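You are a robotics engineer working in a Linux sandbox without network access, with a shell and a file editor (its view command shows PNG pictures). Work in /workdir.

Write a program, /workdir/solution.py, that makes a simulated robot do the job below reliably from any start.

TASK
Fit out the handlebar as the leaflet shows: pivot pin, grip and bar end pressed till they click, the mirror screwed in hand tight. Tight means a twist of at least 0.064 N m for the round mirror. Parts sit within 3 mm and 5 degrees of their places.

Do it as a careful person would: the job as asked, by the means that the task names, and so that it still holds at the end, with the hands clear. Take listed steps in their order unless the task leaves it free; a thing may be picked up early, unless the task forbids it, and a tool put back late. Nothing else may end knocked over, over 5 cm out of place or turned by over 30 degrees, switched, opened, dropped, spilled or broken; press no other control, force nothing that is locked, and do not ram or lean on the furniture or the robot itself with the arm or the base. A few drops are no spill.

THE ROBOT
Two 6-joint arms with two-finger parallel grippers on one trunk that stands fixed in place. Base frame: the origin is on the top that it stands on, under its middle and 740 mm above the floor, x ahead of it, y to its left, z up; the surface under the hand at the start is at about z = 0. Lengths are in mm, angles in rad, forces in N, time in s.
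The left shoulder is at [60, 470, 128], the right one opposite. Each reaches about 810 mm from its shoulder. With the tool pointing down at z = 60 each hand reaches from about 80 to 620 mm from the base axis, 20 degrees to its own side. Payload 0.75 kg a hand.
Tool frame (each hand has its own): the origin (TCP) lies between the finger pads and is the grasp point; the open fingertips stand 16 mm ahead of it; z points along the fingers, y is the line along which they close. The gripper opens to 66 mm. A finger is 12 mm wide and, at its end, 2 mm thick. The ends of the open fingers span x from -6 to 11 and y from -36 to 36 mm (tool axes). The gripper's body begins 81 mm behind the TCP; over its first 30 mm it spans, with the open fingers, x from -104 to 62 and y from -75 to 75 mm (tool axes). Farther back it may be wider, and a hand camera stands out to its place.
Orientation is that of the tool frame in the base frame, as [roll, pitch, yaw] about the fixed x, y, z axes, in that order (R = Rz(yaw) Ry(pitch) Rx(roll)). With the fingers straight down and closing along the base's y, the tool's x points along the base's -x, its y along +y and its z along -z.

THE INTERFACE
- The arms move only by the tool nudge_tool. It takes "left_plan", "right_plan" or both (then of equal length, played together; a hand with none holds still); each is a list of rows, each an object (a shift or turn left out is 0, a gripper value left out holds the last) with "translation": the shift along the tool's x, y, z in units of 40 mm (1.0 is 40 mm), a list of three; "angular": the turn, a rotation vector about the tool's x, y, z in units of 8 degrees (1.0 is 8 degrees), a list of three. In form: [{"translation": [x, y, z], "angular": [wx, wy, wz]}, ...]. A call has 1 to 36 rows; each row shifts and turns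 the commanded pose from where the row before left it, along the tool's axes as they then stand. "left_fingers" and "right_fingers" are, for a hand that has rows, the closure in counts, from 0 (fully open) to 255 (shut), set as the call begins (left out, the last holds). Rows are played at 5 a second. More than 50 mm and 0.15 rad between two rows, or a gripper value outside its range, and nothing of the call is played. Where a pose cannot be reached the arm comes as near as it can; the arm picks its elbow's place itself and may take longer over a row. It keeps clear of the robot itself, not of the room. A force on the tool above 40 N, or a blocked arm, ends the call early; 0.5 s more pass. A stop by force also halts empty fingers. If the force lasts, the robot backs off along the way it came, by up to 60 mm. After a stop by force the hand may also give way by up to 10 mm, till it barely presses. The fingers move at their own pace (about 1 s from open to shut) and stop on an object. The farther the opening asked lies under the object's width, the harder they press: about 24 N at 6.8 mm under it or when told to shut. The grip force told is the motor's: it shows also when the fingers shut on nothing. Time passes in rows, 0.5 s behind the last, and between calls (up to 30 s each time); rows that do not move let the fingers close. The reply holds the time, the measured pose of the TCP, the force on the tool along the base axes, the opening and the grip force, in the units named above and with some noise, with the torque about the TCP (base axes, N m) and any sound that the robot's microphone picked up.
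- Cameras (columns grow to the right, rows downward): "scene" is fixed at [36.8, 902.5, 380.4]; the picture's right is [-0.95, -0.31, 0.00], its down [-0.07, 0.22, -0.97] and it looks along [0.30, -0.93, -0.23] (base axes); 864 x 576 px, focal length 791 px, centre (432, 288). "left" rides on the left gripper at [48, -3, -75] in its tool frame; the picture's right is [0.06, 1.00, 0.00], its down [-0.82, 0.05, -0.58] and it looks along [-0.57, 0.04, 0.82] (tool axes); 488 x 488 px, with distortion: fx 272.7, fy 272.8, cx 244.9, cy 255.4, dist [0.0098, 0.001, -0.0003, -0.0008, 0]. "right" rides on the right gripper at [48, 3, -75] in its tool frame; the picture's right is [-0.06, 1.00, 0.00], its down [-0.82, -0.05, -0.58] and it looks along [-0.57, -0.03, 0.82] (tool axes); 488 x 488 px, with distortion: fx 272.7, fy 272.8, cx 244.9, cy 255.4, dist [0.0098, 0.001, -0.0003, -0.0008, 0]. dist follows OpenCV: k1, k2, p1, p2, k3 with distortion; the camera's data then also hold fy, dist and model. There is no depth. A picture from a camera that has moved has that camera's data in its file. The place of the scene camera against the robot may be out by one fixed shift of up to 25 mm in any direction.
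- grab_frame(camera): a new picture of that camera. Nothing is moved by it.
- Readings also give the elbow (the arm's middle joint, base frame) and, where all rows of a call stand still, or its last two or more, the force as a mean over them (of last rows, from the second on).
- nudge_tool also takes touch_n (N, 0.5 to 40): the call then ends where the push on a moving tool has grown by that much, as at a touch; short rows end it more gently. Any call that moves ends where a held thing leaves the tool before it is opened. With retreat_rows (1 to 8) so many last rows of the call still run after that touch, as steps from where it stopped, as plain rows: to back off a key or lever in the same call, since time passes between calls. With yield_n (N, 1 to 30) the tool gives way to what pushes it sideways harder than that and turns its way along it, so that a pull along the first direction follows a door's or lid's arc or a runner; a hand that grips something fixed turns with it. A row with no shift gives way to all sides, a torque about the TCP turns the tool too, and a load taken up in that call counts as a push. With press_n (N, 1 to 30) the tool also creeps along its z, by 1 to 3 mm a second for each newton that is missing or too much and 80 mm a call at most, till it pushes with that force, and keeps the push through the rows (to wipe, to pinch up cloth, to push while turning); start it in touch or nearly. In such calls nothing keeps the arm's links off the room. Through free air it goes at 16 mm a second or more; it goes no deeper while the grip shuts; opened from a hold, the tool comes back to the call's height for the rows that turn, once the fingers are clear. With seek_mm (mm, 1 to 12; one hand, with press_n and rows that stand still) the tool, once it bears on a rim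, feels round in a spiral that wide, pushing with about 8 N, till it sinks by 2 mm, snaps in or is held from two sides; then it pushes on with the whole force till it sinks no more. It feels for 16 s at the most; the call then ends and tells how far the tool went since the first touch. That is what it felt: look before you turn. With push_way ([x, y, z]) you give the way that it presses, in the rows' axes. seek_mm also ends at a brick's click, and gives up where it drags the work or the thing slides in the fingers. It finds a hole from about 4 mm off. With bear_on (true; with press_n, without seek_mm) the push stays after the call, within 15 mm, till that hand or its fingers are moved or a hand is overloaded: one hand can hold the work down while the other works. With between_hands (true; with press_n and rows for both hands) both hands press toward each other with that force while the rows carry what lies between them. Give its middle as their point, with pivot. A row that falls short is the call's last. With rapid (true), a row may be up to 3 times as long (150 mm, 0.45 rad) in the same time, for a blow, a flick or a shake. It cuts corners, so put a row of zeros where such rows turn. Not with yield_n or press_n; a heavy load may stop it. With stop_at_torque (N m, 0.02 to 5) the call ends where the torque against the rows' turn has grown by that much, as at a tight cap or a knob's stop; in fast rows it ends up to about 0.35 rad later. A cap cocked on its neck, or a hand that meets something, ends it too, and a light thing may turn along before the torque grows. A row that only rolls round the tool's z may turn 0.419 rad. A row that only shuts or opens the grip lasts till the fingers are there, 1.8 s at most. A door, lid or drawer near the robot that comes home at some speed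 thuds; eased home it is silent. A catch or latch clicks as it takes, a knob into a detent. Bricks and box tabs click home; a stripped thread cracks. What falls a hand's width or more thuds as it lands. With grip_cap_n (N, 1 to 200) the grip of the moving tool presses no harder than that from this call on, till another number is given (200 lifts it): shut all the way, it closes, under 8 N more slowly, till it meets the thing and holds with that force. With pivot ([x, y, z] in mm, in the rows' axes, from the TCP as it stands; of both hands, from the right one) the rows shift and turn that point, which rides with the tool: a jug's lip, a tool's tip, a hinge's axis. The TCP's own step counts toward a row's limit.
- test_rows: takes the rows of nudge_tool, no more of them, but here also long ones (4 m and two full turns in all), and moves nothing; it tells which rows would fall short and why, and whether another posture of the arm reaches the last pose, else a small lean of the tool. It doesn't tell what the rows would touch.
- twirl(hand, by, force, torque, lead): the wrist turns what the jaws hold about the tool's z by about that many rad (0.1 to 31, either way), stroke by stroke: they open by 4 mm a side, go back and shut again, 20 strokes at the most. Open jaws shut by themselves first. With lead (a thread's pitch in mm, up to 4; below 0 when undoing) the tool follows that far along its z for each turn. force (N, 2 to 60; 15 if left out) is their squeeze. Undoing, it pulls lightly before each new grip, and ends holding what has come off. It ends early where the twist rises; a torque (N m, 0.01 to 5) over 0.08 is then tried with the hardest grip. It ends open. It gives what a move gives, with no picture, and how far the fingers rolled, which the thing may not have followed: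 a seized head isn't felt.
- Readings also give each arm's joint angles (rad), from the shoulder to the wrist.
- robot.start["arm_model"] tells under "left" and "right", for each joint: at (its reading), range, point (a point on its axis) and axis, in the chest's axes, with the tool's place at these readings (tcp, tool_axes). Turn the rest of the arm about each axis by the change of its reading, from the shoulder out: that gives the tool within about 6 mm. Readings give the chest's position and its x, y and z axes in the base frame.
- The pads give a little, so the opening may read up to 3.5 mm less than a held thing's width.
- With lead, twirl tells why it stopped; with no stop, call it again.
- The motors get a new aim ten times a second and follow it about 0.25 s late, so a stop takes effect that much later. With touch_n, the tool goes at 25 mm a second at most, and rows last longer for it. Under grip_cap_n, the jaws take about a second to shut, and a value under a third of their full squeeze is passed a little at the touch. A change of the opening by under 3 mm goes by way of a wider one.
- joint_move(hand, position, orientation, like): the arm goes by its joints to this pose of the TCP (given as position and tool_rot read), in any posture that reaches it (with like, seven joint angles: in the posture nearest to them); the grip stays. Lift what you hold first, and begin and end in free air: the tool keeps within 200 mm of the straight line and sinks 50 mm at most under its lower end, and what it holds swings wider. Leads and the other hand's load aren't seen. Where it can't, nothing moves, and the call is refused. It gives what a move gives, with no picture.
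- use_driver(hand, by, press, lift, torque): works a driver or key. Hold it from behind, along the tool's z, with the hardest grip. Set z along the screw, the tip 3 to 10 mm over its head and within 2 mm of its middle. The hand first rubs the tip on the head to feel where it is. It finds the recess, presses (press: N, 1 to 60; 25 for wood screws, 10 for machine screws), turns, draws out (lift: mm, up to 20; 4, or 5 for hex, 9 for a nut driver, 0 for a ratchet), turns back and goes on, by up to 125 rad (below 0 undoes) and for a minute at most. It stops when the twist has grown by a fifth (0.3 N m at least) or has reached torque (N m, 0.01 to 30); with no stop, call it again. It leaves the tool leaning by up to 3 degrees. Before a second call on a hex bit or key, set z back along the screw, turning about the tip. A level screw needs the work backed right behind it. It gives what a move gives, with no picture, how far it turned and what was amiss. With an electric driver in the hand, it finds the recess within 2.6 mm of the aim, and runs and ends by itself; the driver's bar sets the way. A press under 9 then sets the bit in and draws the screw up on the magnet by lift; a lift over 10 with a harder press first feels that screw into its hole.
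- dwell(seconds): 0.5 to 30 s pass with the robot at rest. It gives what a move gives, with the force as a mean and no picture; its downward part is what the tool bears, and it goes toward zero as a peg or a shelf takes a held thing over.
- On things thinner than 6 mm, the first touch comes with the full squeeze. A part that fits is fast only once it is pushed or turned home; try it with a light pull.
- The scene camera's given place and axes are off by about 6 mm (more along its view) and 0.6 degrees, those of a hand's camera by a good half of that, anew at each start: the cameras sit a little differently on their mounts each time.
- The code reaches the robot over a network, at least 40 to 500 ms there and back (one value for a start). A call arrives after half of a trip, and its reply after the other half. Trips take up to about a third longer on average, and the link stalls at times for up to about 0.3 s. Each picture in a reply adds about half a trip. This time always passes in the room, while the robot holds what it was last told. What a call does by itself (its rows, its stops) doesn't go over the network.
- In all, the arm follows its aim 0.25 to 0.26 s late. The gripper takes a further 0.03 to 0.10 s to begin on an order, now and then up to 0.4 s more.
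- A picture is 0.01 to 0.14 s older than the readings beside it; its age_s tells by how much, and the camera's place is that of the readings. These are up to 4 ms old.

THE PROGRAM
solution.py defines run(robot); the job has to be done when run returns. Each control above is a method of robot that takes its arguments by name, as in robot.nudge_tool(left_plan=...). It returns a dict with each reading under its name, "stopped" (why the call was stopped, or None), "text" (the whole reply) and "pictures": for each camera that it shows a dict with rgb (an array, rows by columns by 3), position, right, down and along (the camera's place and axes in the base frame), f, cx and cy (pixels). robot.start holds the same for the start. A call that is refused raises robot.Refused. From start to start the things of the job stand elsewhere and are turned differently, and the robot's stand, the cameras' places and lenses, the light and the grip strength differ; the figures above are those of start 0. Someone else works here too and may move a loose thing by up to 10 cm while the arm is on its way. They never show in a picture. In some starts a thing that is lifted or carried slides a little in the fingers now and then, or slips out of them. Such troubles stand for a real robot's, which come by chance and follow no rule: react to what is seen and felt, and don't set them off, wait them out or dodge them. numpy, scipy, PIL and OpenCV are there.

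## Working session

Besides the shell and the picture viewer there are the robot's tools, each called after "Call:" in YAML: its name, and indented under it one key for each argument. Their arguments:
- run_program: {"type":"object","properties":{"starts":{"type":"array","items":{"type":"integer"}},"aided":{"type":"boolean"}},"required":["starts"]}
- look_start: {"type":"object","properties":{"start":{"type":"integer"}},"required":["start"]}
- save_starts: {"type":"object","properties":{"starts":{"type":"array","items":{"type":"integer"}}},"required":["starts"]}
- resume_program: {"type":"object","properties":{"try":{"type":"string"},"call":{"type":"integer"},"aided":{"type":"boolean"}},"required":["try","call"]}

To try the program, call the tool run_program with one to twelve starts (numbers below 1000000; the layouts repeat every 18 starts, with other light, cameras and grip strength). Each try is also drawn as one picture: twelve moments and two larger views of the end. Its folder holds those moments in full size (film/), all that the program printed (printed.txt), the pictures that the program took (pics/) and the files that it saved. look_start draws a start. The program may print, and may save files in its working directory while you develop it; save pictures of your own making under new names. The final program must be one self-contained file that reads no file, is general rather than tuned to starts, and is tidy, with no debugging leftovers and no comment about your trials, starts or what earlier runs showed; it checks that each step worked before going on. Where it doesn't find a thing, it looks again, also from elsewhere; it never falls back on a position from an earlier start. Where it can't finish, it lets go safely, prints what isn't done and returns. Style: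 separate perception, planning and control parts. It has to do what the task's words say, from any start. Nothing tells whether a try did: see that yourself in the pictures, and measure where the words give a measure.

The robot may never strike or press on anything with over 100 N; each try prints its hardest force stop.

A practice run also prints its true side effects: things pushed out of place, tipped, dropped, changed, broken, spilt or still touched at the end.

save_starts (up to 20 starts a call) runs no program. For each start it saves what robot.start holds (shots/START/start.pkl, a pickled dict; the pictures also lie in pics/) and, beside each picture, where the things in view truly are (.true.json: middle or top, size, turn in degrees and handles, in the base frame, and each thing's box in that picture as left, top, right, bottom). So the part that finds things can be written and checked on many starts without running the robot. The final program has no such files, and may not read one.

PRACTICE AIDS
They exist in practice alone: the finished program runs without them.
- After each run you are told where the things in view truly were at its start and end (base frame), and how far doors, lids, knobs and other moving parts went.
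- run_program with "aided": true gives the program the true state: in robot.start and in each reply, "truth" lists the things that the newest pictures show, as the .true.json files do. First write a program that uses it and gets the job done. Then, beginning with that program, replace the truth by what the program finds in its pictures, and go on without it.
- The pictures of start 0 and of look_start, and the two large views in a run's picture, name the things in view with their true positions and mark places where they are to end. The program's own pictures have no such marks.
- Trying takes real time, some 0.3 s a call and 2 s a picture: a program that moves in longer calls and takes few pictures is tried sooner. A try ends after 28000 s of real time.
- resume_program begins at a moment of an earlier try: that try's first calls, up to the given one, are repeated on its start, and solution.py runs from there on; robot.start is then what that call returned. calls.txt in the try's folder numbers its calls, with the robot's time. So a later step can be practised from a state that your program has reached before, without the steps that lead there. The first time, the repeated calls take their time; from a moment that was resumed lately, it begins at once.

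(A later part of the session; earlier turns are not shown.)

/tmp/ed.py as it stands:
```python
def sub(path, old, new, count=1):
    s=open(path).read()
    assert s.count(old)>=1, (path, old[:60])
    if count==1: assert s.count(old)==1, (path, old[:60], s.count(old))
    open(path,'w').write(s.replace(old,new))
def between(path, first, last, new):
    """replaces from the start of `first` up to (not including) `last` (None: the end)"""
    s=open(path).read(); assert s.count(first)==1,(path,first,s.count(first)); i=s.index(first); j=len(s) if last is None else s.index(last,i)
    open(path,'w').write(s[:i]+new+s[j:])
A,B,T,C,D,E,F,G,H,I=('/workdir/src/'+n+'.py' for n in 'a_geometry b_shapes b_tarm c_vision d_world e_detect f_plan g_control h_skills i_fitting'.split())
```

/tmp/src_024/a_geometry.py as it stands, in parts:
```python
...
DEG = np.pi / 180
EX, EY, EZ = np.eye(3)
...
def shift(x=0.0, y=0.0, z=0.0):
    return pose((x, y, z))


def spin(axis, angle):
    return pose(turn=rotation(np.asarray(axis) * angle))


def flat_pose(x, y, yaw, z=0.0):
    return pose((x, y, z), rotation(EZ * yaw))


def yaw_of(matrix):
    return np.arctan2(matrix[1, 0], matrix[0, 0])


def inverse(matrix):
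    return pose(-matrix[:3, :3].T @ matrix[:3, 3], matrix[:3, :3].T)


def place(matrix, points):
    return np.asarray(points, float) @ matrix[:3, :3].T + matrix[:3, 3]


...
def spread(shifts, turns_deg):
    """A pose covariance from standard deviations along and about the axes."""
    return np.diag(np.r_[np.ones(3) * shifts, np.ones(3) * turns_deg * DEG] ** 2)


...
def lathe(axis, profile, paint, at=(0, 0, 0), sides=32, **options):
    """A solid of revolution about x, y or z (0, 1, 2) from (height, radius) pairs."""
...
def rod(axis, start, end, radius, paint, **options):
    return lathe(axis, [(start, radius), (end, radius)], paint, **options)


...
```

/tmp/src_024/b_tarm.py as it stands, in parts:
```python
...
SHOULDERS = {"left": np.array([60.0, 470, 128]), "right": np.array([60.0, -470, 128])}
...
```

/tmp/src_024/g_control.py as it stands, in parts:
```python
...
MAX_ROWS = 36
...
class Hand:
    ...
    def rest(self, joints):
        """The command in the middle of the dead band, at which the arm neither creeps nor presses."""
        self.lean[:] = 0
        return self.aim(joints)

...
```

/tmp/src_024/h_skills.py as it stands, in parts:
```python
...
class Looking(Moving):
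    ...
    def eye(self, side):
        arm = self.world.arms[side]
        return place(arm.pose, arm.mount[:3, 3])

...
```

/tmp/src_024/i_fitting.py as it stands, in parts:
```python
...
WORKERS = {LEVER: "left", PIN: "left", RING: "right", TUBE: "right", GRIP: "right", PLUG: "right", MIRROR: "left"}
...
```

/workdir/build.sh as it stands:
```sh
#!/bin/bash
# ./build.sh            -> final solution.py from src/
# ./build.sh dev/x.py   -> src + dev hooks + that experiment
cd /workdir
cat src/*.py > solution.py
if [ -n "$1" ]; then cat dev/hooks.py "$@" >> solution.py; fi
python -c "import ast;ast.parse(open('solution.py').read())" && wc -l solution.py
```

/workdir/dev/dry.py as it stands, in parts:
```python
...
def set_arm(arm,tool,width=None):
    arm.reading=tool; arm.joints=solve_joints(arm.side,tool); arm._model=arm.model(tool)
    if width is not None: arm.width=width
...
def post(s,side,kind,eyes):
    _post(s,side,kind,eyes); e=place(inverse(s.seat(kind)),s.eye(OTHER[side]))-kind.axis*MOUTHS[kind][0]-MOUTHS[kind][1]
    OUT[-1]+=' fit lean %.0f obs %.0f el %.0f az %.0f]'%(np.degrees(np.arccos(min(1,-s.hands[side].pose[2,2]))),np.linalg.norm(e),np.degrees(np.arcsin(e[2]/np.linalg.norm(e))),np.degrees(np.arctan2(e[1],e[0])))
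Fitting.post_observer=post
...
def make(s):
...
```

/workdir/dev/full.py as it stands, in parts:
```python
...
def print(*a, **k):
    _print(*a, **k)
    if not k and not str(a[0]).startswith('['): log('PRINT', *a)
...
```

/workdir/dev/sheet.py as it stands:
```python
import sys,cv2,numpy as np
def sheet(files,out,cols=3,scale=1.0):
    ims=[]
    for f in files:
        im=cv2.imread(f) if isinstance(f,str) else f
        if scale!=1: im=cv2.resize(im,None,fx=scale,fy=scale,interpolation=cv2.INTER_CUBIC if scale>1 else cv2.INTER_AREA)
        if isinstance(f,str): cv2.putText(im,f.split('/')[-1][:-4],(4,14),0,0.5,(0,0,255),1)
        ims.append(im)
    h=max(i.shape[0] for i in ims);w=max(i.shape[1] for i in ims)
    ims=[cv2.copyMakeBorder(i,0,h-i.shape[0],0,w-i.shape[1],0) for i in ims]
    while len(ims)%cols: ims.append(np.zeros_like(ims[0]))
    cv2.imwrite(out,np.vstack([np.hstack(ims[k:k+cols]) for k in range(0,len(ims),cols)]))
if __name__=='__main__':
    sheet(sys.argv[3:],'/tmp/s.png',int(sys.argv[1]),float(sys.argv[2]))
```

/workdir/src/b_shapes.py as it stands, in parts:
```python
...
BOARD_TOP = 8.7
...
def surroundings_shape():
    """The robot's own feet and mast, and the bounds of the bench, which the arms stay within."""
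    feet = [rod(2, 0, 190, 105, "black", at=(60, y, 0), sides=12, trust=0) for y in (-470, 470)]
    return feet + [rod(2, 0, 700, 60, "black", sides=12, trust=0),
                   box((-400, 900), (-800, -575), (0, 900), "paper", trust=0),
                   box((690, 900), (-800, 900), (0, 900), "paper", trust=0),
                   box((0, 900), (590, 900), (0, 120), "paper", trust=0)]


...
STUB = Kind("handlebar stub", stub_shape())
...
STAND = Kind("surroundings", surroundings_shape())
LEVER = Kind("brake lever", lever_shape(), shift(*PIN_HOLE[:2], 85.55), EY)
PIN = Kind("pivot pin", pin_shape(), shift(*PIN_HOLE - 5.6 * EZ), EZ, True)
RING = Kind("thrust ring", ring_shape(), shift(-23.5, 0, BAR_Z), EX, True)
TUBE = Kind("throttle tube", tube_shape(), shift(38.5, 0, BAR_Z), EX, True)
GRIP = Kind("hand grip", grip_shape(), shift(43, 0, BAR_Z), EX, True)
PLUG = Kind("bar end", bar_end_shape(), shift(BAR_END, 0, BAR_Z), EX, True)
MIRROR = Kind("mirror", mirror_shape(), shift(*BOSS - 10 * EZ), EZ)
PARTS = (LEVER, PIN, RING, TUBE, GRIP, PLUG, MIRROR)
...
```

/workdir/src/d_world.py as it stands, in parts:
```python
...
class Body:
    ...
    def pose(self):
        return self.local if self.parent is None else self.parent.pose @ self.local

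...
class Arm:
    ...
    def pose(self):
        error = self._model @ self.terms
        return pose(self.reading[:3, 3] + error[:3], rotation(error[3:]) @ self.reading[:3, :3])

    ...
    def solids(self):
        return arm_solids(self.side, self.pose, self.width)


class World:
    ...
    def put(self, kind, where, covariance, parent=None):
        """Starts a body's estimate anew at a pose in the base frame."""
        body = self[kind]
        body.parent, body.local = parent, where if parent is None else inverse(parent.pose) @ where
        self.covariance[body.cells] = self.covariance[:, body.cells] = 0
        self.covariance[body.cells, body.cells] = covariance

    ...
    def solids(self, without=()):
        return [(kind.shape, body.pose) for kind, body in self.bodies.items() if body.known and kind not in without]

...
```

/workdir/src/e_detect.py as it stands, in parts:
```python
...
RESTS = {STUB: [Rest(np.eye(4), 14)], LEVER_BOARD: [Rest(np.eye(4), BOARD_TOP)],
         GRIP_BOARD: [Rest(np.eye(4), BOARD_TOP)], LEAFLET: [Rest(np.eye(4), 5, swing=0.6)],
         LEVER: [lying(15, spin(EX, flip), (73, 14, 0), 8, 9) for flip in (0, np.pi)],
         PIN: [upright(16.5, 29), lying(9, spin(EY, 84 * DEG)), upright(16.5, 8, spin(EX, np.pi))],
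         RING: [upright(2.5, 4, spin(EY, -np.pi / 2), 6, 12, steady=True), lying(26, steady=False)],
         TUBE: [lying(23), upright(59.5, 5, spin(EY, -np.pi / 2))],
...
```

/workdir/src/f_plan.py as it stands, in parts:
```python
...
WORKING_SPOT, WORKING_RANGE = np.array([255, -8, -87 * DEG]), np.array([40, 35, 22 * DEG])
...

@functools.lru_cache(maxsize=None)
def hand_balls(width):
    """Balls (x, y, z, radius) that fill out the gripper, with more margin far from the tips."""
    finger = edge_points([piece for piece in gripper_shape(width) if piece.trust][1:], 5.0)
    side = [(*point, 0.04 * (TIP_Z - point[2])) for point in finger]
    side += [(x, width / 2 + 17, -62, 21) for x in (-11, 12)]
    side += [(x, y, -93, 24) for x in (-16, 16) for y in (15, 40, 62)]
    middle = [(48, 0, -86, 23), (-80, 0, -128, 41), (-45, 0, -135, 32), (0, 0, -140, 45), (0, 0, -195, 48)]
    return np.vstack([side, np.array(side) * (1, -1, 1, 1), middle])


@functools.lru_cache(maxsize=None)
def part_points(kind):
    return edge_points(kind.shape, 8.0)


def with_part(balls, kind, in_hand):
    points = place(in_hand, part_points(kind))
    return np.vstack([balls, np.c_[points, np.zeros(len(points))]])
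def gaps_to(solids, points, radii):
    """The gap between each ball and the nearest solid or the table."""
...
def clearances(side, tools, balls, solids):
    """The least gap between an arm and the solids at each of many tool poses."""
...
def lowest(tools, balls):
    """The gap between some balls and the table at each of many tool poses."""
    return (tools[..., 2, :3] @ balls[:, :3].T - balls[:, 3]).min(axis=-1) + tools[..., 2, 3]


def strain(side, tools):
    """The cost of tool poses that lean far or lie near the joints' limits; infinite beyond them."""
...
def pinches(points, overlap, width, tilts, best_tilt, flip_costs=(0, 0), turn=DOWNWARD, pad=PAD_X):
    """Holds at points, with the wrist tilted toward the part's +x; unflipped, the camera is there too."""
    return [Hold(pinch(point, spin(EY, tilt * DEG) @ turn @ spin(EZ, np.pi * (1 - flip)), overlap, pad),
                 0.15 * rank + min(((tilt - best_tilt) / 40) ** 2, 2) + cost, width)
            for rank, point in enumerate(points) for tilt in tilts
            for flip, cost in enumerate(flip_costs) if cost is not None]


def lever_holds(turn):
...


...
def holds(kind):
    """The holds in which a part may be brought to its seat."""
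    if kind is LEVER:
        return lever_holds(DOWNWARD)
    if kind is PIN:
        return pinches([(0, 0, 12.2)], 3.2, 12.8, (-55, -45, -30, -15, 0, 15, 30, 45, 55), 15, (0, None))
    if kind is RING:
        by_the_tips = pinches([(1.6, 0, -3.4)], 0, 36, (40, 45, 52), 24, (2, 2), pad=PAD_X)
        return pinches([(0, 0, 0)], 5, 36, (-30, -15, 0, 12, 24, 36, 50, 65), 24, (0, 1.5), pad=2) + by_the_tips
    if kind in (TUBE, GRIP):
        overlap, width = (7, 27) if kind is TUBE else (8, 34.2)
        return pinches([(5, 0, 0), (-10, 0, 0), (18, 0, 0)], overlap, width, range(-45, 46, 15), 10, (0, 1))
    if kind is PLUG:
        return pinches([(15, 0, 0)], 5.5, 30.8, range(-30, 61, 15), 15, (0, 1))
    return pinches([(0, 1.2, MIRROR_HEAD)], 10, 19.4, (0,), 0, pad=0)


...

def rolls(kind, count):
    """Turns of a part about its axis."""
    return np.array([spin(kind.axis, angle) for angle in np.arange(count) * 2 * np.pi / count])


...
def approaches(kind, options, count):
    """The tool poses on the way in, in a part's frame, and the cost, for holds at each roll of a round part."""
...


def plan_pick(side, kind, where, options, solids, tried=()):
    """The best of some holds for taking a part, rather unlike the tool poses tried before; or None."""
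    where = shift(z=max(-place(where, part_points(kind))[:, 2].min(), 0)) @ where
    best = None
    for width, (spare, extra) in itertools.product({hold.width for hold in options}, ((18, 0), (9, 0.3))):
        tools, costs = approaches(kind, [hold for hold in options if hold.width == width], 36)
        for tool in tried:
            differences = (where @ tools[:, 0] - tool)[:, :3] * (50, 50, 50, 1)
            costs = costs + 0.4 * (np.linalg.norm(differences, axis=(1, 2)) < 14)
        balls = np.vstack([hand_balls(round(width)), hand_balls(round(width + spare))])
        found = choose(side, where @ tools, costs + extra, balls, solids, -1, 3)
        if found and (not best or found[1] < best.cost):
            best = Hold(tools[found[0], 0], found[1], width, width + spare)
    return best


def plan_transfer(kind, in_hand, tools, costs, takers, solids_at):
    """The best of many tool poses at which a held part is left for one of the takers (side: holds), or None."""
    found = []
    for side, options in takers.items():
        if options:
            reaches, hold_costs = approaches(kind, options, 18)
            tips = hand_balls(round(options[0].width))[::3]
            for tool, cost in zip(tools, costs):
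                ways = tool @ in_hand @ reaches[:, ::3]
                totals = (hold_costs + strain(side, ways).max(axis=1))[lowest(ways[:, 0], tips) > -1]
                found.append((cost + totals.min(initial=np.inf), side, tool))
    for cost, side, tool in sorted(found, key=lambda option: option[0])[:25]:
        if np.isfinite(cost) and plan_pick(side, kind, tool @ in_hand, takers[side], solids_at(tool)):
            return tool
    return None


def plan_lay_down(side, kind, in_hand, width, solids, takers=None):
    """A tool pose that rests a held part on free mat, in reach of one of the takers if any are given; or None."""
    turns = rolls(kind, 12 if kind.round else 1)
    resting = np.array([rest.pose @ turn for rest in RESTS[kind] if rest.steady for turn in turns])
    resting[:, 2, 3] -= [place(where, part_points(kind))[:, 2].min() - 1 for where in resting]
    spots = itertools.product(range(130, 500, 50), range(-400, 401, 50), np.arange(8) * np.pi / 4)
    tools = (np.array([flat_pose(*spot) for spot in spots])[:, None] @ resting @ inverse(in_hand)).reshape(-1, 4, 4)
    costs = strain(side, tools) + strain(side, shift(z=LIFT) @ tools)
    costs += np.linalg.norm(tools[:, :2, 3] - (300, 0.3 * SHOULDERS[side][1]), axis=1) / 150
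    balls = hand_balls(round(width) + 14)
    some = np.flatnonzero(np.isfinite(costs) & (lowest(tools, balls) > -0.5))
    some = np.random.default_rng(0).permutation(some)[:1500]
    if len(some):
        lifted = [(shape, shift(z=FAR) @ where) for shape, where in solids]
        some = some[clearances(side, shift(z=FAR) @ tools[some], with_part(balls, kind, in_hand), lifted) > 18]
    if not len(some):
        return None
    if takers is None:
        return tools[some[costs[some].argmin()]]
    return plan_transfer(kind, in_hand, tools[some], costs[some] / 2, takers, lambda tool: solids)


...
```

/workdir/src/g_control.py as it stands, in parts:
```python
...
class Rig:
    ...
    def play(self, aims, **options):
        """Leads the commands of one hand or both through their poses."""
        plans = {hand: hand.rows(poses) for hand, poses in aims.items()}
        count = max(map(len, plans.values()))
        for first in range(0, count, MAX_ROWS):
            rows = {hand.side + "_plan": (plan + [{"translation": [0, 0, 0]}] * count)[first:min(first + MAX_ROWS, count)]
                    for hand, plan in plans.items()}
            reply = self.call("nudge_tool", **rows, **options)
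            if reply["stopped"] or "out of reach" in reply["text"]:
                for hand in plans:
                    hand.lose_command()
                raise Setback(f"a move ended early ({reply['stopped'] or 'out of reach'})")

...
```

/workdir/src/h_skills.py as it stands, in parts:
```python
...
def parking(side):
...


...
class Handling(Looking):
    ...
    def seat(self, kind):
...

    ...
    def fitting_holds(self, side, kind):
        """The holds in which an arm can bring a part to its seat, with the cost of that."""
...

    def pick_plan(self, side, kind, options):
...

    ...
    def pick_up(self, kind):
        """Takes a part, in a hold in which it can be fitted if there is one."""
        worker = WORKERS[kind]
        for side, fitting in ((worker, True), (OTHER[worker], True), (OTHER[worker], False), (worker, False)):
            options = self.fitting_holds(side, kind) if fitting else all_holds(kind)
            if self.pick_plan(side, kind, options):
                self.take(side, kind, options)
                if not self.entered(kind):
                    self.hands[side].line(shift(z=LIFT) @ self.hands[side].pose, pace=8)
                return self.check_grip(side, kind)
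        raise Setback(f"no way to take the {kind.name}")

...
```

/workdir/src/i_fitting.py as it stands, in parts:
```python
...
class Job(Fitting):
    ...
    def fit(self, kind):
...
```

```bash
cd /workdir; cat > /tmp/t2.py <<'EOF'
exec(open('/workdir/dev/lib.py').read())
out=[]
for run in sorted(glob.glob('/workdir/runs/02[2-4]_start*')):
    try: D=pickle.load(open(run+'/joints.pkl','rb'))
    except Exception: continue
    best={}
    for i,(side,cmd,rd,F,Tq) in enumerate(D):
        b=hand_balls(40); p=place(rd,b[:,:3]); r=np.linalg.norm(p[:,:2]-SHOULDERS[side][:2],axis=1)-b[:,3]
        for name,m in (('lo',p[:,2]-b[:,3]<100),('hi',(p[:,2]-b[:,3]<190)&(p[:,2]-b[:,3]>=100))):
            if m.any():
                k=np.flatnonzero(m)[r[m].argmin()]
                if name not in best or r[k]<best[name][0]: best[name]=(r[k].round(),side,i,p[k,2].round(),b[k].round().tolist())
    if min(v[0] for v in best.values())<125: print(run[-12:],best)
EOF
OMP_NUM_THREADS=1 python /tmp/t2.py; grep -h "REPLY\|PRINT" runs/02[34]_start13/log.txt | cut -c1-260 | head
```

```text
s/023_start1 {'lo': (np.float64(152.0), 'left', 5, np.float64(101.0), [12.0, -28.0, -1.0, 1.0]), 'hi': (np.float64(108.0), 'left', 5, np.float64(194.0), [16.0, -62.0, -93.0, 24.0])}
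s/023_start5 {'lo': (np.float64(169.0), 'left', 27, np.float64(97.0), [14.0, -32.0, -10.0, 1.0]), 'hi': (np.float64(119.0), 'left', 26, np.float64(184.0), [16.0, -62.0, -93.0, 24.0])}
s/023_start7 {'lo': (np.float64(153.0), 'left', 23, np.float64(118.0), [16.0, -62.0, -93.0, 24.0]), 'hi': (np.float64(123.0), 'left', 17, np.float64(178.0), [16.0, -62.0, -93.0, 24.0])}
/024_start12 {'lo': (np.float64(124.0), 'right', 96, np.float64(106.0), [12.0, 37.0, -62.0, 21.0]), 'hi': (np.float64(104.0), 'right', 96, np.float64(142.0), [16.0, 62.0, -93.0, 24.0])}
/024_start13 {'lo': (np.float64(111.0), 'right', 190, np.float64(119.0), [12.0, 37.0, -62.0, 21.0]), 'hi': (np.float64(88.0), 'right', 187, np.float64(195.0), [16.0, 62.0, -93.0, 24.0])}
/024_start14 {'lo': (np.float64(111.0), 'right', 214, np.float64(108.0), [12.0, 37.0, -62.0, 21.0]), 'hi': (np.float64(93.0), 'right', 218, np.float64(180.0), [16.0, 62.0, -93.0, 24.0])}
/024_start16 {'lo': (np.float64(126.0), 'right', 186, np.float64(113.0), [12.0, 37.0, -62.0, 21.0]), 'hi': (np.float64(111.0), 'right', 189, np.float64(188.0), [16.0, 62.0, -93.0, 24.0])}
/024_start17 {'hi': (np.float64(93.0), 'right', 209, np.float64(163.0), [16.0, 62.0, -93.0, 24.0]), 'lo': (np.float64(122.0), 'right', 203, np.float64(114.0), [12.0, 37.0, -62.0, 21.0])}
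s/024_start4 {'lo': (np.float64(117.0), 'right', 225, np.float64(108.0), [12.0, 37.0, -62.0, 21.0]), 'hi': (np.float64(95.0), 'right', 228, np.float64(178.0), [16.0, 62.0, -93.0, 24.0])}
s/024_start8 {'lo': (np.float64(153.0), 'left', 32, np.float64(103.0), [48.0, 0.0, -86.0, 23.0]), 'hi': (np.float64(114.0), 'left', 24, np.float64(167.0), [48.0, 0.0, -86.0, 23.0])}
s/024_start9 {'lo': (np.float64(136.0), 'left', 46, np.float64(117.0), [48.0, 0.0, -86.0, 23.0]), 'hi': (np.float64(123.0), 'left', 42, np.float64(179.0), [48.0, 0.0, -86.0, 23.0])}
[130 373s] REPLY nudge_tool ['heard: snap']
[299 787s] REPLY nudge_tool ['heard: snap']
[320 825s] REPLY nudge_tool ["right hand out of reach, approached as far as the arm can: row 3 (row 3: the arm would meet the robot's body; short by 4.0 mm and 0.0 rad)"]
[320 825s] PRINT fit the bar end: a move ended early (out of reach)
[334 848s] REPLY nudge_tool ["right hand out of reach, approached as far as the arm can: row 3 (row 3: the arm would meet the robot's body; short by 4.0 mm and 0.0 rad)"]
[334 848s] PRINT fit the bar end: a move ended early (out of reach)
[349 881s] REPLY nudge_tool ["right hand out of reach, approached as far as the arm can: row 3 (row 3: the arm would meet the robot's body; short by 3.0 mm and 0.0 rad)"]
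[349 881s] PRINT fit the bar end: a move ended early (out of reach)
[363 913s] REPLY nudge_tool ["right hand out of reach, approached as far as the arm can: row 3 (row 3: the arm would meet the robot's body; short by 4.0 mm and 0.0 rad)"]
[363 913s] PRINT fit the bar end: a move ended early (out of reach)
```

```bash
cd /workdir; cat > /tmp/t1.py <<'EOF'
import sys; sys.argv=['x']; __name__='m'
exec(open('/workdir/dev/dry.py').read())
for s in (12,14,13,17,4):
    job=make(s); w=job.world; w.put(STUB,flat_pose(*WORKING_SPOT),spread(1,1))
    for k in (LEVER,PIN,RING,TUBE,GRIP): w.put(k,job.seat(k),spread(1,1),w[STUB])
    p=w[PLUG].pose; print(s,'plug at',p[:3,3],'yaw',yaw_of(p)/DEG)
    opts=job.fitting_holds('right',PLUG)
    tools,costs=approaches(PLUG,opts,72); tools=p@tools; ok=np.isfinite(strain('right',tools).max(1)); tools=tools[ok]; costs=costs[ok]+strain('right',tools).max(1)
    balls=np.vstack([hand_balls(40),hand_balls(31)])
    g=clearances('right',tools.reshape(-1,4,4),balls,w.solids([PLUG,STAND])).reshape(-1,4).min(1)
    f=[]
    for t in tools:
        q=np.vstack([place(x,balls[:,:3]) for x in t[:3]]); rr=np.tile(balls[:,3],3); r=np.linalg.norm(q[:,:2]-SHOULDERS['right'][:2],axis=1)-rr; f.append(r[(q[:,2]-rr<150)].min())
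    f=np.array(f)
    for lim in (2,1,0,-1,-2,-3):
        m=np.flatnonzero((g>=lim)&(costs<3))
        if len(m): k=m[f[m].argmax()]; print('  gap>=',lim,'foot',f[k].round(),'cost',costs[k].round(2),'tool z',(p[:3,:3].T@tools[k,0,:3,2]).round(2))
EOF
OMP_NUM_THREADS=1 python /tmp/t1.py; grep -n "take right bar end" -A12 runs/024_start12/log.txt | grep see | head -3
```

```text
12 plug at [ 199.81 -450.83   29.  ] yaw -78.0
  gap>= 2 foot 79.0 cost 1.92 tool z [-0.5  -0.   -0.87]
  gap>= 1 foot 86.0 cost 1.81 tool z [-0.5  -0.08 -0.86]
  gap>= 0 foot 93.0 cost 1.83 tool z [-0.5  -0.15 -0.85]
  gap>= -1 foot 101.0 cost 1.86 tool z [-0.5  -0.22 -0.84]
  gap>= -2 foot 121.0 cost 1.1 tool z [ 0.26 -0.55 -0.79]
  gap>= -3 foot 125.0 cost 1.09 tool z [-0.   -0.82 -0.57]
14 plug at [ 198.75 -441.65   29.  ] yaw -89.0
  gap>= 2 foot 69.0 cost 2.17 tool z [ 0.5  -0.   -0.87]
  gap>= 1 foot 76.0 cost 2.02 tool z [ 0.5  -0.08 -0.86]
  gap>= 0 foot 85.0 cost 0.79 tool z [ 0.26 -0.25 -0.93]
  gap>= -1 foot 95.0 cost 0.84 tool z [ 0.26 -0.33 -0.91]
  gap>= -2 foot 118.0 cost 1.09 tool z [ 0.26 -0.55 -0.79]
  gap>= -3 foot 122.0 cost 1.09 tool z [-0.   -0.82 -0.57]
13 plug at [ 186.33 -362.91   29.  ] yaw -87.0
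  gap>= 2 foot 120.0 cost 1.9 tool z [ 0.5  -0.   -0.87]
  gap>= 1 foot 125.0 cost 1.9 tool z [ 0.5  -0.08 -0.86]
  gap>= 0 foot 130.0 cost 1.92 tool z [ 0.5  -0.15 -0.85]
  gap>= -1 foot 135.0 cost 1.95 tool z [ 0.5  -0.22 -0.84]
  gap>= -2 foot 137.0 cost 2.18 tool z [ 0.26 -0.55 -0.79]
  gap>= -3 foot 140.0 cost 1.09 tool z [ 0.   -0.82 -0.57]
17 plug at [ 231. -397.   29.] yaw -90.0
  gap>= 2 foot 123.0 cost 1.91 tool z [ 0.5  -0.   -0.87]
  gap>= 1 foot 130.0 cost 1.91 tool z [ 0.5  -0.08 -0.86]
  gap>= 0 foot 137.0 cost 1.93 tool z [ 0.5  -0.15 -0.85]
  gap>= -1 foot 144.0 cost 1.96 tool z [ 0.5  -0.22 -0.84]
  gap>= -2 foot 160.0 cost 2.17 tool z [ 0.26 -0.55 -0.79]
  gap>= -3 foot 163.0 cost 1.09 tool z [ 0.   -0.82 -0.57]
4 plug at [ 210.02 -407.12   29.  ] yaw -85.0
  gap>= 2 foot 96.0 cost 1.91 tool z [ 0.5  -0.   -0.87]
  gap>= 1 foot 103.0 cost 1.91 tool z [ 0.5  -0.08 -0.86]
  gap>= 0 foot 110.0 cost 1.93 tool z [ 0.5  -0.15 -0.85]
  gap>= -1 foot 118.0 cost 1.96 tool z [ 0.5  -0.22 -0.84]
  gap>= -2 foot 138.0 cost 2.17 tool z [ 0.26 -0.55 -0.79]
  gap>= -3 foot 141.0 cost 1.09 tool z [ 0.   -0.82 -0.57]
```

```bash
cd /workdir; python - <<'EOF'
exec(open('/tmp/ed.py').read())
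sub(B,'''    feet = [rod(2, 0, 190, 105, "black", at=(60, y, 0), sides=12, trust=0) for y in (-470, 470)]''',
'''    feet = [lathe(2, [(0, 105), (130, 105), (175, 92)], "black", at=(60, y, 0), sides=24, trust=0) for y in (-470, 470)]''')
sub(F,'balls, solids, -1, 3)\n        if found','balls, solids, -2.2, 3)\n        if found')
sub(F,'''        return pinches([(15, 0, 0)], 5.5, 30.8, range(-30, 61, 15), 15, (0, 1))
''','''        return [hold for overlap, cost in ((5.5, 0), (3.5, 0.7))
                for hold in pinches([(15, 0, 0)], overlap, 30.8, range(-30, 61, 15), 15, (cost, cost + 1))]
''')
sub(G,'''            rows = {hand.side + "_plan": (plan + [{"translation": [0, 0, 0]}] * count)[first:min(first + MAX_ROWS, count)]
                    for hand, plan in plans.items()}
''','''            rows = {hand.side + "_plan": plan[first:first + MAX_ROWS] for hand, plan in plans.items()}
''')
sub(G,'''        count = max(map(len, plans.values()))
''','''        count = max(map(len, plans.values()))
        for plan in plans.values():
            plan += [{"translation": [0, 0, 0]}] * (count - len(plan))
''')
EOF
cat > /tmp/t1.py <<'EOF'
import sys; sys.argv=['x']; __name__='m'
exec(open('/workdir/dev/dry.py').read())
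for s in range(18):
    job=make(s); w=job.world; w.put(STUB,flat_pose(*WORKING_SPOT),spread(1,1)); o=[]
    for k in (LEVER,PIN): w.put(k,job.seat(k),spread(1,1),w[STUB])
    for k in (RING,TUBE,GRIP,PLUG):
        t=time.time(); h=job.pick_plan('right',k,job.fitting_holds('right',k))
        if h:
            tool=w[k].pose@h.tool; b=hand_balls(40); q=place(tool,b[:,:3]); r=np.linalg.norm(q[:,:2]-SHOULDERS['right'][:2],axis=1)-b[:,3]
            g=clearances('right',tool[None],hand_balls(round(h.width)),w.solids([k,STAND]))[0]; z=h.tool[:3,2]
            o.append('%s c%.1f tilt %3.0f roll %3.0f cam%s gap %.1f foot %.0f'%(k.name.split()[-1],h.cost,np.degrees(np.arcsin(-z[0])),np.degrees(np.arctan2(z[1],-z[2])),'+' if h.tool[0,0]>0 else '-',g,min(r.min(),199)))
        else: o.append('NONE')
        w.put(k,job.seat(k),spread(1,1),w[STUB])
    print(s,' | '.join(o))
EOF
OMP_NUM_THREADS=1 python /tmp/t1.py
```

```text
0 ring c0.2 tilt  12 roll   0 cam+ gap 3.3 foot 153 | tube c0.1 tilt  -0 roll   0 cam+ gap 15.3 foot 173 | grip c0.1 tilt  -0 roll   0 cam+ gap 18.3 foot 199 | end c1.2 tilt -15 roll -10 cam+ gap 0.9 foot 113
1 ring c0.4 tilt  -0 roll   0 cam+ gap 4.4 foot 180 | tube c0.1 tilt  -0 roll   0 cam+ gap 15.3 foot 163 | grip c0.1 tilt  -0 roll   0 cam+ gap 18.3 foot 199 | end c1.2 tilt -15 roll -10 cam+ gap 0.9 foot 109
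2 ring c0.2 tilt  12 roll   0 cam+ gap 3.3 foot 199 | tube c0.1 tilt  -0 roll   0 cam+ gap 15.3 foot 199 | grip c0.1 tilt  -0 roll   0 cam+ gap 18.3 foot 199 | end c0.2 tilt  -0 roll   0 cam+ gap 2.6 foot 172
3 ring c0.2 tilt  12 roll   0 cam+ gap 3.3 foot 146 | tube c0.1 tilt  -0 roll   0 cam+ gap 15.3 foot 187 | grip c0.1 tilt  -0 roll   0 cam+ gap 18.3 foot 199 | end c0.6 tilt  -0 roll -10 cam+ gap 1.1 foot 118
4 ring c0.8 tilt  -0 roll -10 cam+ gap 1.2 foot 153 | tube c0.1 tilt  -0 roll   0 cam+ gap 15.3 foot 160 | grip c0.1 tilt  -0 roll   0 cam+ gap 18.3 foot 199 | end c1.7 tilt  15 roll -20 cam+ gap -0.6 foot 106
5 ring c0.2 tilt  12 roll   0 cam+ gap 3.3 foot 174 | tube c0.1 tilt  -0 roll   0 cam+ gap 15.3 foot 199 | grip c0.1 tilt  -0 roll   0 cam+ gap 18.3 foot 199 | end c0.2 tilt  -0 roll   0 cam+ gap 2.6 foot 160
6 ring c0.2 tilt  12 roll   0 cam+ gap 3.3 foot 199 | tube c0.1 tilt  -0 roll   0 cam+ gap 15.3 foot 199 | grip c0.1 tilt  -0 roll   0 cam+ gap 18.3 foot 199 | end c0.2 tilt  -0 roll   0 cam+ gap 2.6 foot 162
7 ring c0.2 tilt  12 roll   0 cam+ gap 3.3 foot 199 | tube c0.1 tilt  -0 roll   0 cam+ gap 15.3 foot 199 | grip c0.1 tilt  -0 roll   0 cam+ gap 18.3 foot 199 | end c0.2 tilt  -0 roll   0 cam+ gap 2.6 foot 168
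8 ring c0.2 tilt  12 roll   0 cam+ gap 3.3 foot 188 | tube c0.1 tilt  -0 roll   0 cam+ gap 15.3 foot 199 | grip c0.1 tilt  -0 roll   0 cam+ gap 18.3 foot 199 | end c0.2 tilt  -0 roll   0 cam+ gap 2.6 foot 128
9 ring c0.2 tilt  12 roll   0 cam+ gap 3.3 foot 192 | tube c0.1 tilt  -0 roll   0 cam+ gap 15.3 foot 199 | grip c0.1 tilt  -0 roll   0 cam+ gap 18.3 foot 199 | end c0.2 tilt  -0 roll   0 cam+ gap 2.6 foot 134
10 ring c0.8 tilt  -0 roll -10 cam+ gap 1.2 foot 108 | tube c0.1 tilt  -0 roll   0 cam+ gap 15.3 foot 146 | grip c0.1 tilt  -0 roll   0 cam+ gap 18.3 foot 199 | end c1.7 tilt  15 roll -20 cam+ gap -0.6 foot 118
11 ring c0.2 tilt  12 roll   0 cam+ gap 3.3 foot 194 | tube c0.1 tilt  -0 roll   0 cam+ gap 15.3 foot 199 | grip c0.1 tilt  -0 roll   0 cam+ gap 18.3 foot 199 | end c0.2 tilt  -0 roll   0 cam+ gap 2.6 foot 153
12 ring c1.7 tilt -15 roll -10 cam+ gap 2.5 foot 120 | tube c0.1 tilt  -0 roll   0 cam+ gap 15.3 foot 130 | grip c0.1 tilt  -0 roll   0 cam+ gap 18.3 foot 199 | end c2.0 tilt  15 roll -20 cam+ gap 0.1 foot 100
13 ring c0.4 tilt  -0 roll   0 cam+ gap 4.4 foot 177 | tube c0.1 tilt  -0 roll   0 cam+ gap 15.3 foot 167 | grip c0.1 tilt  -0 roll   0 cam+ gap 18.3 foot 199 | end c1.2 tilt -15 roll -10 cam+ gap 0.9 foot 110
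14 ring c0.8 tilt  -0 roll -10 cam+ gap 1.2 foot 125 | tube c0.1 tilt  -0 roll   0 cam+ gap 15.3 foot 137 | grip c0.1 tilt  -0 roll   0 cam+ gap 18.3 foot 199 | end c3.5 tilt -15 roll -30 cam+ gap -1.8 foot 116
15 ring c0.2 tilt  12 roll   0 cam+ gap 3.3 foot 199 | tube c0.1 tilt  -0 roll   0 cam+ gap 15.3 foot 199 | grip c0.1 tilt  -0 roll   0 cam+ gap 18.3 foot 199 | end c0.2 tilt  -0 roll   0 cam+ gap 2.6 foot 128
16 ring c0.4 tilt  -0 roll   0 cam+ gap 4.4 foot 183 | tube c0.1 tilt  -0 roll   0 cam+ gap 15.3 foot 170 | grip c0.1 tilt  -0 roll   0 cam+ gap 18.3 foot 199 | end c1.2 tilt -15 roll -10 cam+ gap 0.9 foot 113
17 ring c0.2 tilt  12 roll   0 cam+ gap 3.3 foot 153 | tube c0.1 tilt  -0 roll   0 cam+ gap 15.3 foot 184 | grip c0.1 tilt  -0 roll   0 cam+ gap 18.3 foot 199 | end c0.6 tilt  -0 roll -10 cam+ gap 1.1 foot 112
```

```bash
cd /workdir; sed -i 's/if hold.width == width\], 36)/if hold.width == width], 72)/' src/f_plan.py; cat > dev/dry2.py <<'EOF'
"""planning-only: parts dropped at random. dry2.py seed n kindindex..."""
import sys; ARGS=[int(a) for a in sys.argv[1:]]; sys.argv=['x']; __name__='m'
exec(open('/workdir/dev/dry.py').read())
rng=np.random.default_rng(ARGS[0])
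for ki in ARGS[2:]:
  kind=PARTS[ki]
  for n in range(ARGS[1]):
    s=int(rng.integers(18)); job=make(s); w=job.world; w.put(STUB,flat_pose(*WORKING_SPOT),spread(1,1))
    for k in PARTS[:ki]: w.put(k,job.seat(k),spread(1,1),w[STUB])
    for k in SHOULDERS: set_arm(w.arms[k],parking(k))
    sign=1 if WORKERS[kind]=='left' else -1
    while True:
        r=int(rng.integers(len(RESTS[kind]))); rest=RESTS[kind][r]
        if not rest.steady and (kind is not PIN or r==0): continue
        where=flat_pose(rng.uniform(150,450),sign*rng.uniform(-80,380),rng.uniform(-3.14,3.14))@rest.pose
        pts=place(where,part_points(kind)); where=shift(z=-pts[:,2].min())@where
        for z in (0,BOARD_TOP,14):
            pts=place(shift(z=z+.3)@where,part_points(kind))
            g=gaps_to([(sh,shift(z=50)@p) for sh,p in w.solids([kind])],pts+EZ*50,np.zeros(len(pts))).min()
            if g>0: break
        if g>0 and (z==0 or (gaps_to([(sh,shift(z=50)@p) for sh,p in w.solids([kind])],pts.mean(0)[None]*(1,1,0)+EZ*(50+z-1),np.zeros(1))[0]<0)): break
    w.put(kind,shift(z=z)@where,spread(1,1)); OUT=[]; N[0]=0; t0=time.time(); job.rig.clicked=job.tight=False
    try: job.fit(kind); res='ok'
    except Setback as e: res='FAIL '+str(e)
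    print(s,kind.name,'rest',r,'at',where[:2,3].round(),'z',z,'yaw %.0f'%(yaw_of(where@inverse(rest.pose))/DEG),res,'%.0fs'%(time.time()-t0),' '.join(o.split(' fit lean')[0] for o in OUT),flush=True)
EOF
export OMP_NUM_THREADS=1; (python dev/dry2.py 1 8 0 1 > /tmp/a.txt 2>&1 &  python dev/dry2.py 2 4 2 3 5 6 > /tmp/b.txt 2>&1; wait); cat /tmp/a.txt /tmp/b.txt | cut -c1-250
```

```text
8 brake lever rest 1 at [500. -50.] z 0 yaw 161 ok 11s lever[r x122 lean 9 cost 1.0 open 26 lever[l x66 lean 89 cost 2.8 open 26 HAND_OVER=True(3s)
4 brake lever rest 0 at [208. 328.] z 8.7 yaw -33 ok 5s lever[l x66 lean 0 cost 0.0 open 26
11 brake lever rest 0 at [198. 179.] z 14 yaw -107 ok 8s lever[r x128 lean 30 cost 3.0 open 18
9 brake lever rest 0 at [372. 221.] z 8.7 yaw 15 ok 6s lever[l x50 lean 45 cost 3.4 open 26
17 brake lever rest 0 at [356. -89.] z 0 yaw 10 ok 5s lever[l x71 lean 45 cost 4.4 open 26
11 brake lever rest 1 at [201. 148.] z 0 yaw 127 ok 10s lever[l x58 lean 0 cost 0.0 open 26 lever[r x107 lean 69 cost 2.7 open 26 HAND_OVER=True(3s)
8 brake lever rest 0 at [156. 288.] z 8.7 yaw 3 ok 6s lever[l x66 lean 0 cost 0.0 open 26
10 brake lever rest 1 at [394. -84.] z 0 yaw 115 ok 10s lever[r x58 lean 0 cost 0.1 open 26 lever[l x95 lean 88 cost 3.9 open 26 HAND_OVER=True(3s)
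9 pivot pin rest 2 at [386.   8.] z 0 yaw 109 FAIL the pivot pin cannot be fitted as it is held 6s pin[r x-7 lean 15 cost 2.3 open 31 HAND_OVER=False(1s) LAY_DOWN=False(0s) HAND_OVER=False(1s) LAY_DOWN=False(0s)
6 pivot pin rest 1 at [407. 316.] z 8.7 yaw 135 ok 5s pin[l x-7 lean 39 cost 4.3 open 31
1 pivot pin rest 1 at [232. -77.] z 14 yaw 52 FAIL the pivot pin cannot be fitted as it is held 9s pin[r x-13 lean 37 cost 4.2 open 22 HAND_OVER=False(1s) LAY_DOWN=False(0s) HAND_OVER=False(1s) LAY_DOWN=False(0s)
4 pivot pin rest 2 at [401.  50.] z 0 yaw -102 FAIL the pivot pin cannot be fitted as it is held 6s pin[r x-0 lean 15 cost 2.6 open 31 HAND_OVER=False(1s) LAY_DOWN=False(0s) HAND_OVER=False(1s) LAY_DOWN=False(0s)
12 pivot pin rest 1 at [392. 363.] z 8.7 yaw -126 ok 13s pin[l x-9 lean 36 cost 1.8 open 31 HAND_OVER=False(1s) LAY_DOWN=True(2s) pin[l x-12 lean 34 cost 7.6 open 22
0 pivot pin rest 1 at [418. 114.] z 0 yaw 32 ok 4s pin[l x-12 lean 29 cost 4.6 open 31
16 pivot pin rest 1 at [426. 300.] z 8.7 yaw 139 ok 11s pin[l x-11 lean 21 cost 0.7 open 31 HAND_OVER=False(1s) LAY_DOWN=True(2s) pin[l x-12 lean 30 cost 6.0 open 31
12 pivot pin rest 1 at [224. 274.] z 8.7 yaw -104 FAIL no way to take the pivot pin 4s 
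15 thrust ring rest 0 at [ 240. -295.] z 8.7 yaw -147 ok 14s ring[r x9 lean 50 cost 4.5 open 54
6 thrust ring rest 0 at [167. -46.] z 0 yaw 57 ok 9s ring[r x10 lean 45 cost 4.7 open 54
5 thrust ring rest 0 at [ 280. -228.] z 8.7 yaw -28 ok 15s ring[r x9 lean 50 cost 4.5 open 54
2 thrust ring rest 0 at [ 440. -234.] z 8.7 yaw -39 ok 13s ring[r x9 lean 50 cost 4.4 open 54
11 throttle tube rest 0 at [383. -66.] z 0 yaw 153 ok 6s tube[r x2 lean 5 cost 0.1 open 45
4 throttle tube rest 0 at [ 442. -192.] z 0 yaw 96 ok 7s tube[r x2 lean 0 cost 0.1 open 45
6 throttle tube rest 0 at [209.   1.] z 14 yaw -115 ok 6s tube[r x4 lean 18 cost 0.2 open 45
14 throttle tube rest 0 at [ 156. -303.] z 8.7 yaw -144 ok 6s tube[r x2 lean 20 cost 0.2 open 45
2 bar end rest 0 at [ 297. -205.] z 8.7 yaw 1 ok 5s end[r x14 lean 21 cost 0.3 open 49
8 bar end rest 0 at [ 375. -184.] z 0 yaw 42 ok 6s end[r x12 lean 15 cost 1.2 open 49
16 bar end rest 0 at [439. -24.] z 0 yaw 68 ok 5s end[r x9 lean 18 cost 0.8 open 49
9 bar end rest 0 at [ 239. -346.] z 8.7 yaw 102 ok 5s end[r x12 lean 0 cost 0.2 open 49
0 mirror rest 0 at [319. -33.] z 14 yaw 118 FAIL no way to take the mirror 3s 
0 mirror rest 1 at [197. 457.] z 8.7 yaw -19 FAIL no way to take the mirror 2s 
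1 mirror rest 0 at [235. -23.] z 14 yaw -127 FAIL no way to take the mirror 2s 
17 mirror rest 0 at [402. 196.] z 0 yaw 171 FAIL the mirror is not got into a fit hold 24s mirror[l x-0 lean 15 cost 0.1 open 27 HAND_OVER=False(1s) LAY_DOWN=False(1s) mirror[r x0 lean 54 cost 1.0 open 37 HAND_OVER=True(3s) HAND_OVER=False(2s) LAY_DO
```

```bash
cd /workdir; python - <<'EOF'
exec(open('/tmp/ed.py').read())
between(F,'@functools.lru_cache(maxsize=None)\ndef all_holds','def rolls(','''@functools.lru_cache(maxsize=None)
def passing_holds(kind):
    """The holds in which a part may be taken to lay it down elsewhere or to hand it over."""
    if kind is LEVER:
        return holds(kind) + lever_holds(np.eye(4))
    if kind is PIN:
        by_the_shank = pinches([(0, 0, -4), (0, 0, -11)], 2.5, 5.8, range(60, 136, 15), 90, (1, 1))
        return pinches([(0, 0, 10.5)], 3.2, 12.8, range(45, 136, 15), 90) + by_the_shank
    if kind is PLUG:
        return holds(kind) + pinches([(15, 0, 0)], 5.5, 30.8, (-45, -60, -90), -45)
    if kind is MIRROR:
        by_the_stem = pinches([(62, 0, 0), (36, 0, 0)], 4, 9, range(-45, 46, 15), -15)
        return [replace(hold, tool=spin(EZ, turn * DEG) @ spin(EY, -np.pi / 2) @ hold.tool)
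                for turn in (-120, -90, -60, 60, 90, 120) for hold in by_the_stem]
    return holds(kind)


''')
sub(H,'all_holds','passing_holds',3)
sub(F,'(lowest(tools, balls) > -0.5)','(lowest(tools, balls) > -1.5)')
sub(F,'[lowest(ways[:, 0], tips) > -1]','[lowest(ways[:, 0], tips) > -2]')
EOF
export OMP_NUM_THREADS=1; (python dev/dry2.py 1 14 1 > /tmp/a.txt 2>&1 &  python dev/dry2.py 3 10 6 > /tmp/b.txt 2>&1; wait); cat /tmp/a.txt /tmp/b.txt | sed 's/HAND_OVER=False([0-9]*s) //g; s/LAY_DOWN=False([0-9]*s) //g' | cut -c1-250
```

```text
8 pivot pin rest 1 at [435. -14.] z 0 yaw 161 ok 4s pin[l x-12 lean 30 cost 6.1 open 22
4 pivot pin rest 2 at [398. 108.] z 0 yaw 18 FAIL the pivot pin cannot be fitted as it is held 6s pin[r x-2 lean 60 cost 3.1 open 24 LAY_DOWN=False(0s)
7 pivot pin rest 1 at [211.  41.] z 14 yaw 90 ok 22s pin[r x-13 lean 21 cost 3.4 open 15 LAY_DOWN=True(2s) pin[l x-10 lean 30 cost 5.6 open 22
7 pivot pin rest 1 at [444. 362.] z 8.7 yaw 81 ok 5s pin[l x-8 lean 29 cost 3.6 open 31
8 pivot pin rest 1 at [233.  -6.] z 14 yaw 169 ok 6s pin[l x-12 lean 29 cost 5.5 open 22
7 pivot pin rest 1 at [185. 207.] z 0 yaw 100 ok 5s pin[l x-12 lean 29 cost 6.2 open 31
6 pivot pin rest 1 at [425. -62.] z 0 yaw 10 ok 13s pin[r x-13 lean 6 cost 0.1 open 31 LAY_DOWN=True(2s) pin[l x-12 lean 30 cost 5.6 open 22
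15 pivot pin rest 1 at [169. 215.] z 0 yaw 127 ok 4s pin[l x-12 lean 29 cost 6.3 open 31
3 pivot pin rest 1 at [228. 306.] z 8.7 yaw 3 ok 6s pin[l x-12 lean 29 cost 5.1 open 22
12 pivot pin rest 1 at [376. -12.] z 0 yaw 115 ok 15s pin[r x-13 lean 8 cost 0.8 open 31 LAY_DOWN=True(1s) pin[r x-12 lean 34 cost 6.9 open 22
1 pivot pin rest 2 at [386.   8.] z 0 yaw 109 FAIL the pivot pin cannot be fitted as it is held 6s pin[r x-7 lean 45 cost 3.0 open 24 LAY_DOWN=False(0s)
6 pivot pin rest 1 at [407. 316.] z 8.7 yaw 135 ok 5s pin[l x-7 lean 39 cost 4.3 open 31
1 pivot pin rest 1 at [232. -77.] z 14 yaw 52 ok 23s pin[r x-14 lean 23 cost 3.5 open 15 LAY_DOWN=True(1s) pin[r x-7 lean 39 cost 2.8 open 31
4 pivot pin rest 2 at [401.  50.] z 0 yaw -102 ok 13s pin[r x10 lean 45 cost 2.8 open 31 LAY_DOWN=True(2s) pin[r x6 lean 39 cost 2.9 open 31
14 mirror rest 0 at [265. 210.] z 8.7 yaw 30 ok 17s mirror[l x-0 lean 0 cost 0.2 open 27 mirror[r x-3 lean 64 cost 2.0 open 27 HAND_OVER=True(3s) mirror[l x0 lean 68 cost 1.6 open 37 HAND_OVER=True(3s)
0 mirror rest 1 at [189. 197.] z 8.7 yaw 86 ok 29s mirror[l x-0 lean 15 cost 0.6 open 18 mirror[r x5 lean 39 cost 2.5 open 27 HAND_OVER=True(3s) mirror[l x5 lean 32 cost 0.5 open 27 HAND_OVER=True(3s) mirror[r x-5 lean 29 cost 0.9 open 27 HAND_OVER=T
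13 mirror rest 1 at [150. 248.] z 8.7 yaw 71 ok 29s mirror[l x-0 lean 30 cost 1.3 open 18 mirror[r x-0 lean 30 cost 1.6 open 27 HAND_OVER=True(3s) mirror[l x6 lean 33 cost 0.6 open 27 HAND_OVER=True(3s) mirror[r x-6 lean 36 cost 1.0 open 27 HAND_OVER
15 mirror rest 0 at [ 65. 341.] z 0 yaw -73 ok 18s mirror[l x5 lean 33 cost 1.6 open 18 mirror[r x-5 lean 29 cost 0.4 open 27 HAND_OVER=True(3s) mirror[l x0 lean 50 cost 0.8 open 37 HAND_OVER=True(4s)
2 mirror rest 0 at [ 95. 182.] z 0 yaw -45 ok 12s mirror[r x5 lean 33 cost 1.6 open 18 mirror[l x0 lean 50 cost 0.8 open 37 HAND_OVER=True(4s)
13 mirror rest 0 at [291. 252.] z 8.7 yaw 57 ok 17s mirror[l x-0 lean 15 cost 0.1 open 27 mirror[r x-0 lean 59 cost 1.9 open 27 HAND_OVER=True(3s) mirror[l x0 lean 68 cost 1.6 open 37 HAND_OVER=True(3s)
12 mirror rest 0 at [486. 122.] z 0 yaw 93 ok 14s mirror[r x-6 lean 33 cost 2.2 open 18 mirror[l x0 lean 40 cost 0.5 open 37 HAND_OVER=True(4s)
12 mirror rest 0 at [125. 240.] z 8.7 yaw -38 ok 18s mirror[l x-0 lean 15 cost 0.1 open 27 mirror[r x-0 lean 59 cost 1.9 open 27 HAND_OVER=True(3s) mirror[l x0 lean 68 cost 1.6 open 37 HAND_OVER=True(3s)
15 mirror rest 0 at [445. -37.] z 0 yaw 22 ok 13s mirror[r x-0 lean 15 cost 0.5 open 27 mirror[l x0 lean 50 cost 0.8 open 37 HAND_OVER=True(4s)
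7 mirror rest 1 at [416. 199.] z 8.7 yaw -160 ok 17s mirror[l x-0 lean 15 cost 0.1 open 27 mirror[r x0 lean 59 cost 1.9 open 27 HAND_OVER=True(3s) mirror[l x0 lean 68 cost 1.6 open 37 HAND_OVER=True(3s)
```

```bash
cd /workdir; python - <<'EOF'
exec(open('/tmp/ed.py').read())
sub(F,'[(62, 0, 0), (36, 0, 0)]','[(36, 0, 0), (62, 0, 0)]')
sub(F,'range(60, 136, 15), 90, (1, 1))','range(60, 136, 15), 90, (2, 2))')
EOF
./build.sh dev/full.py
```

```text
2786 solution.py
```

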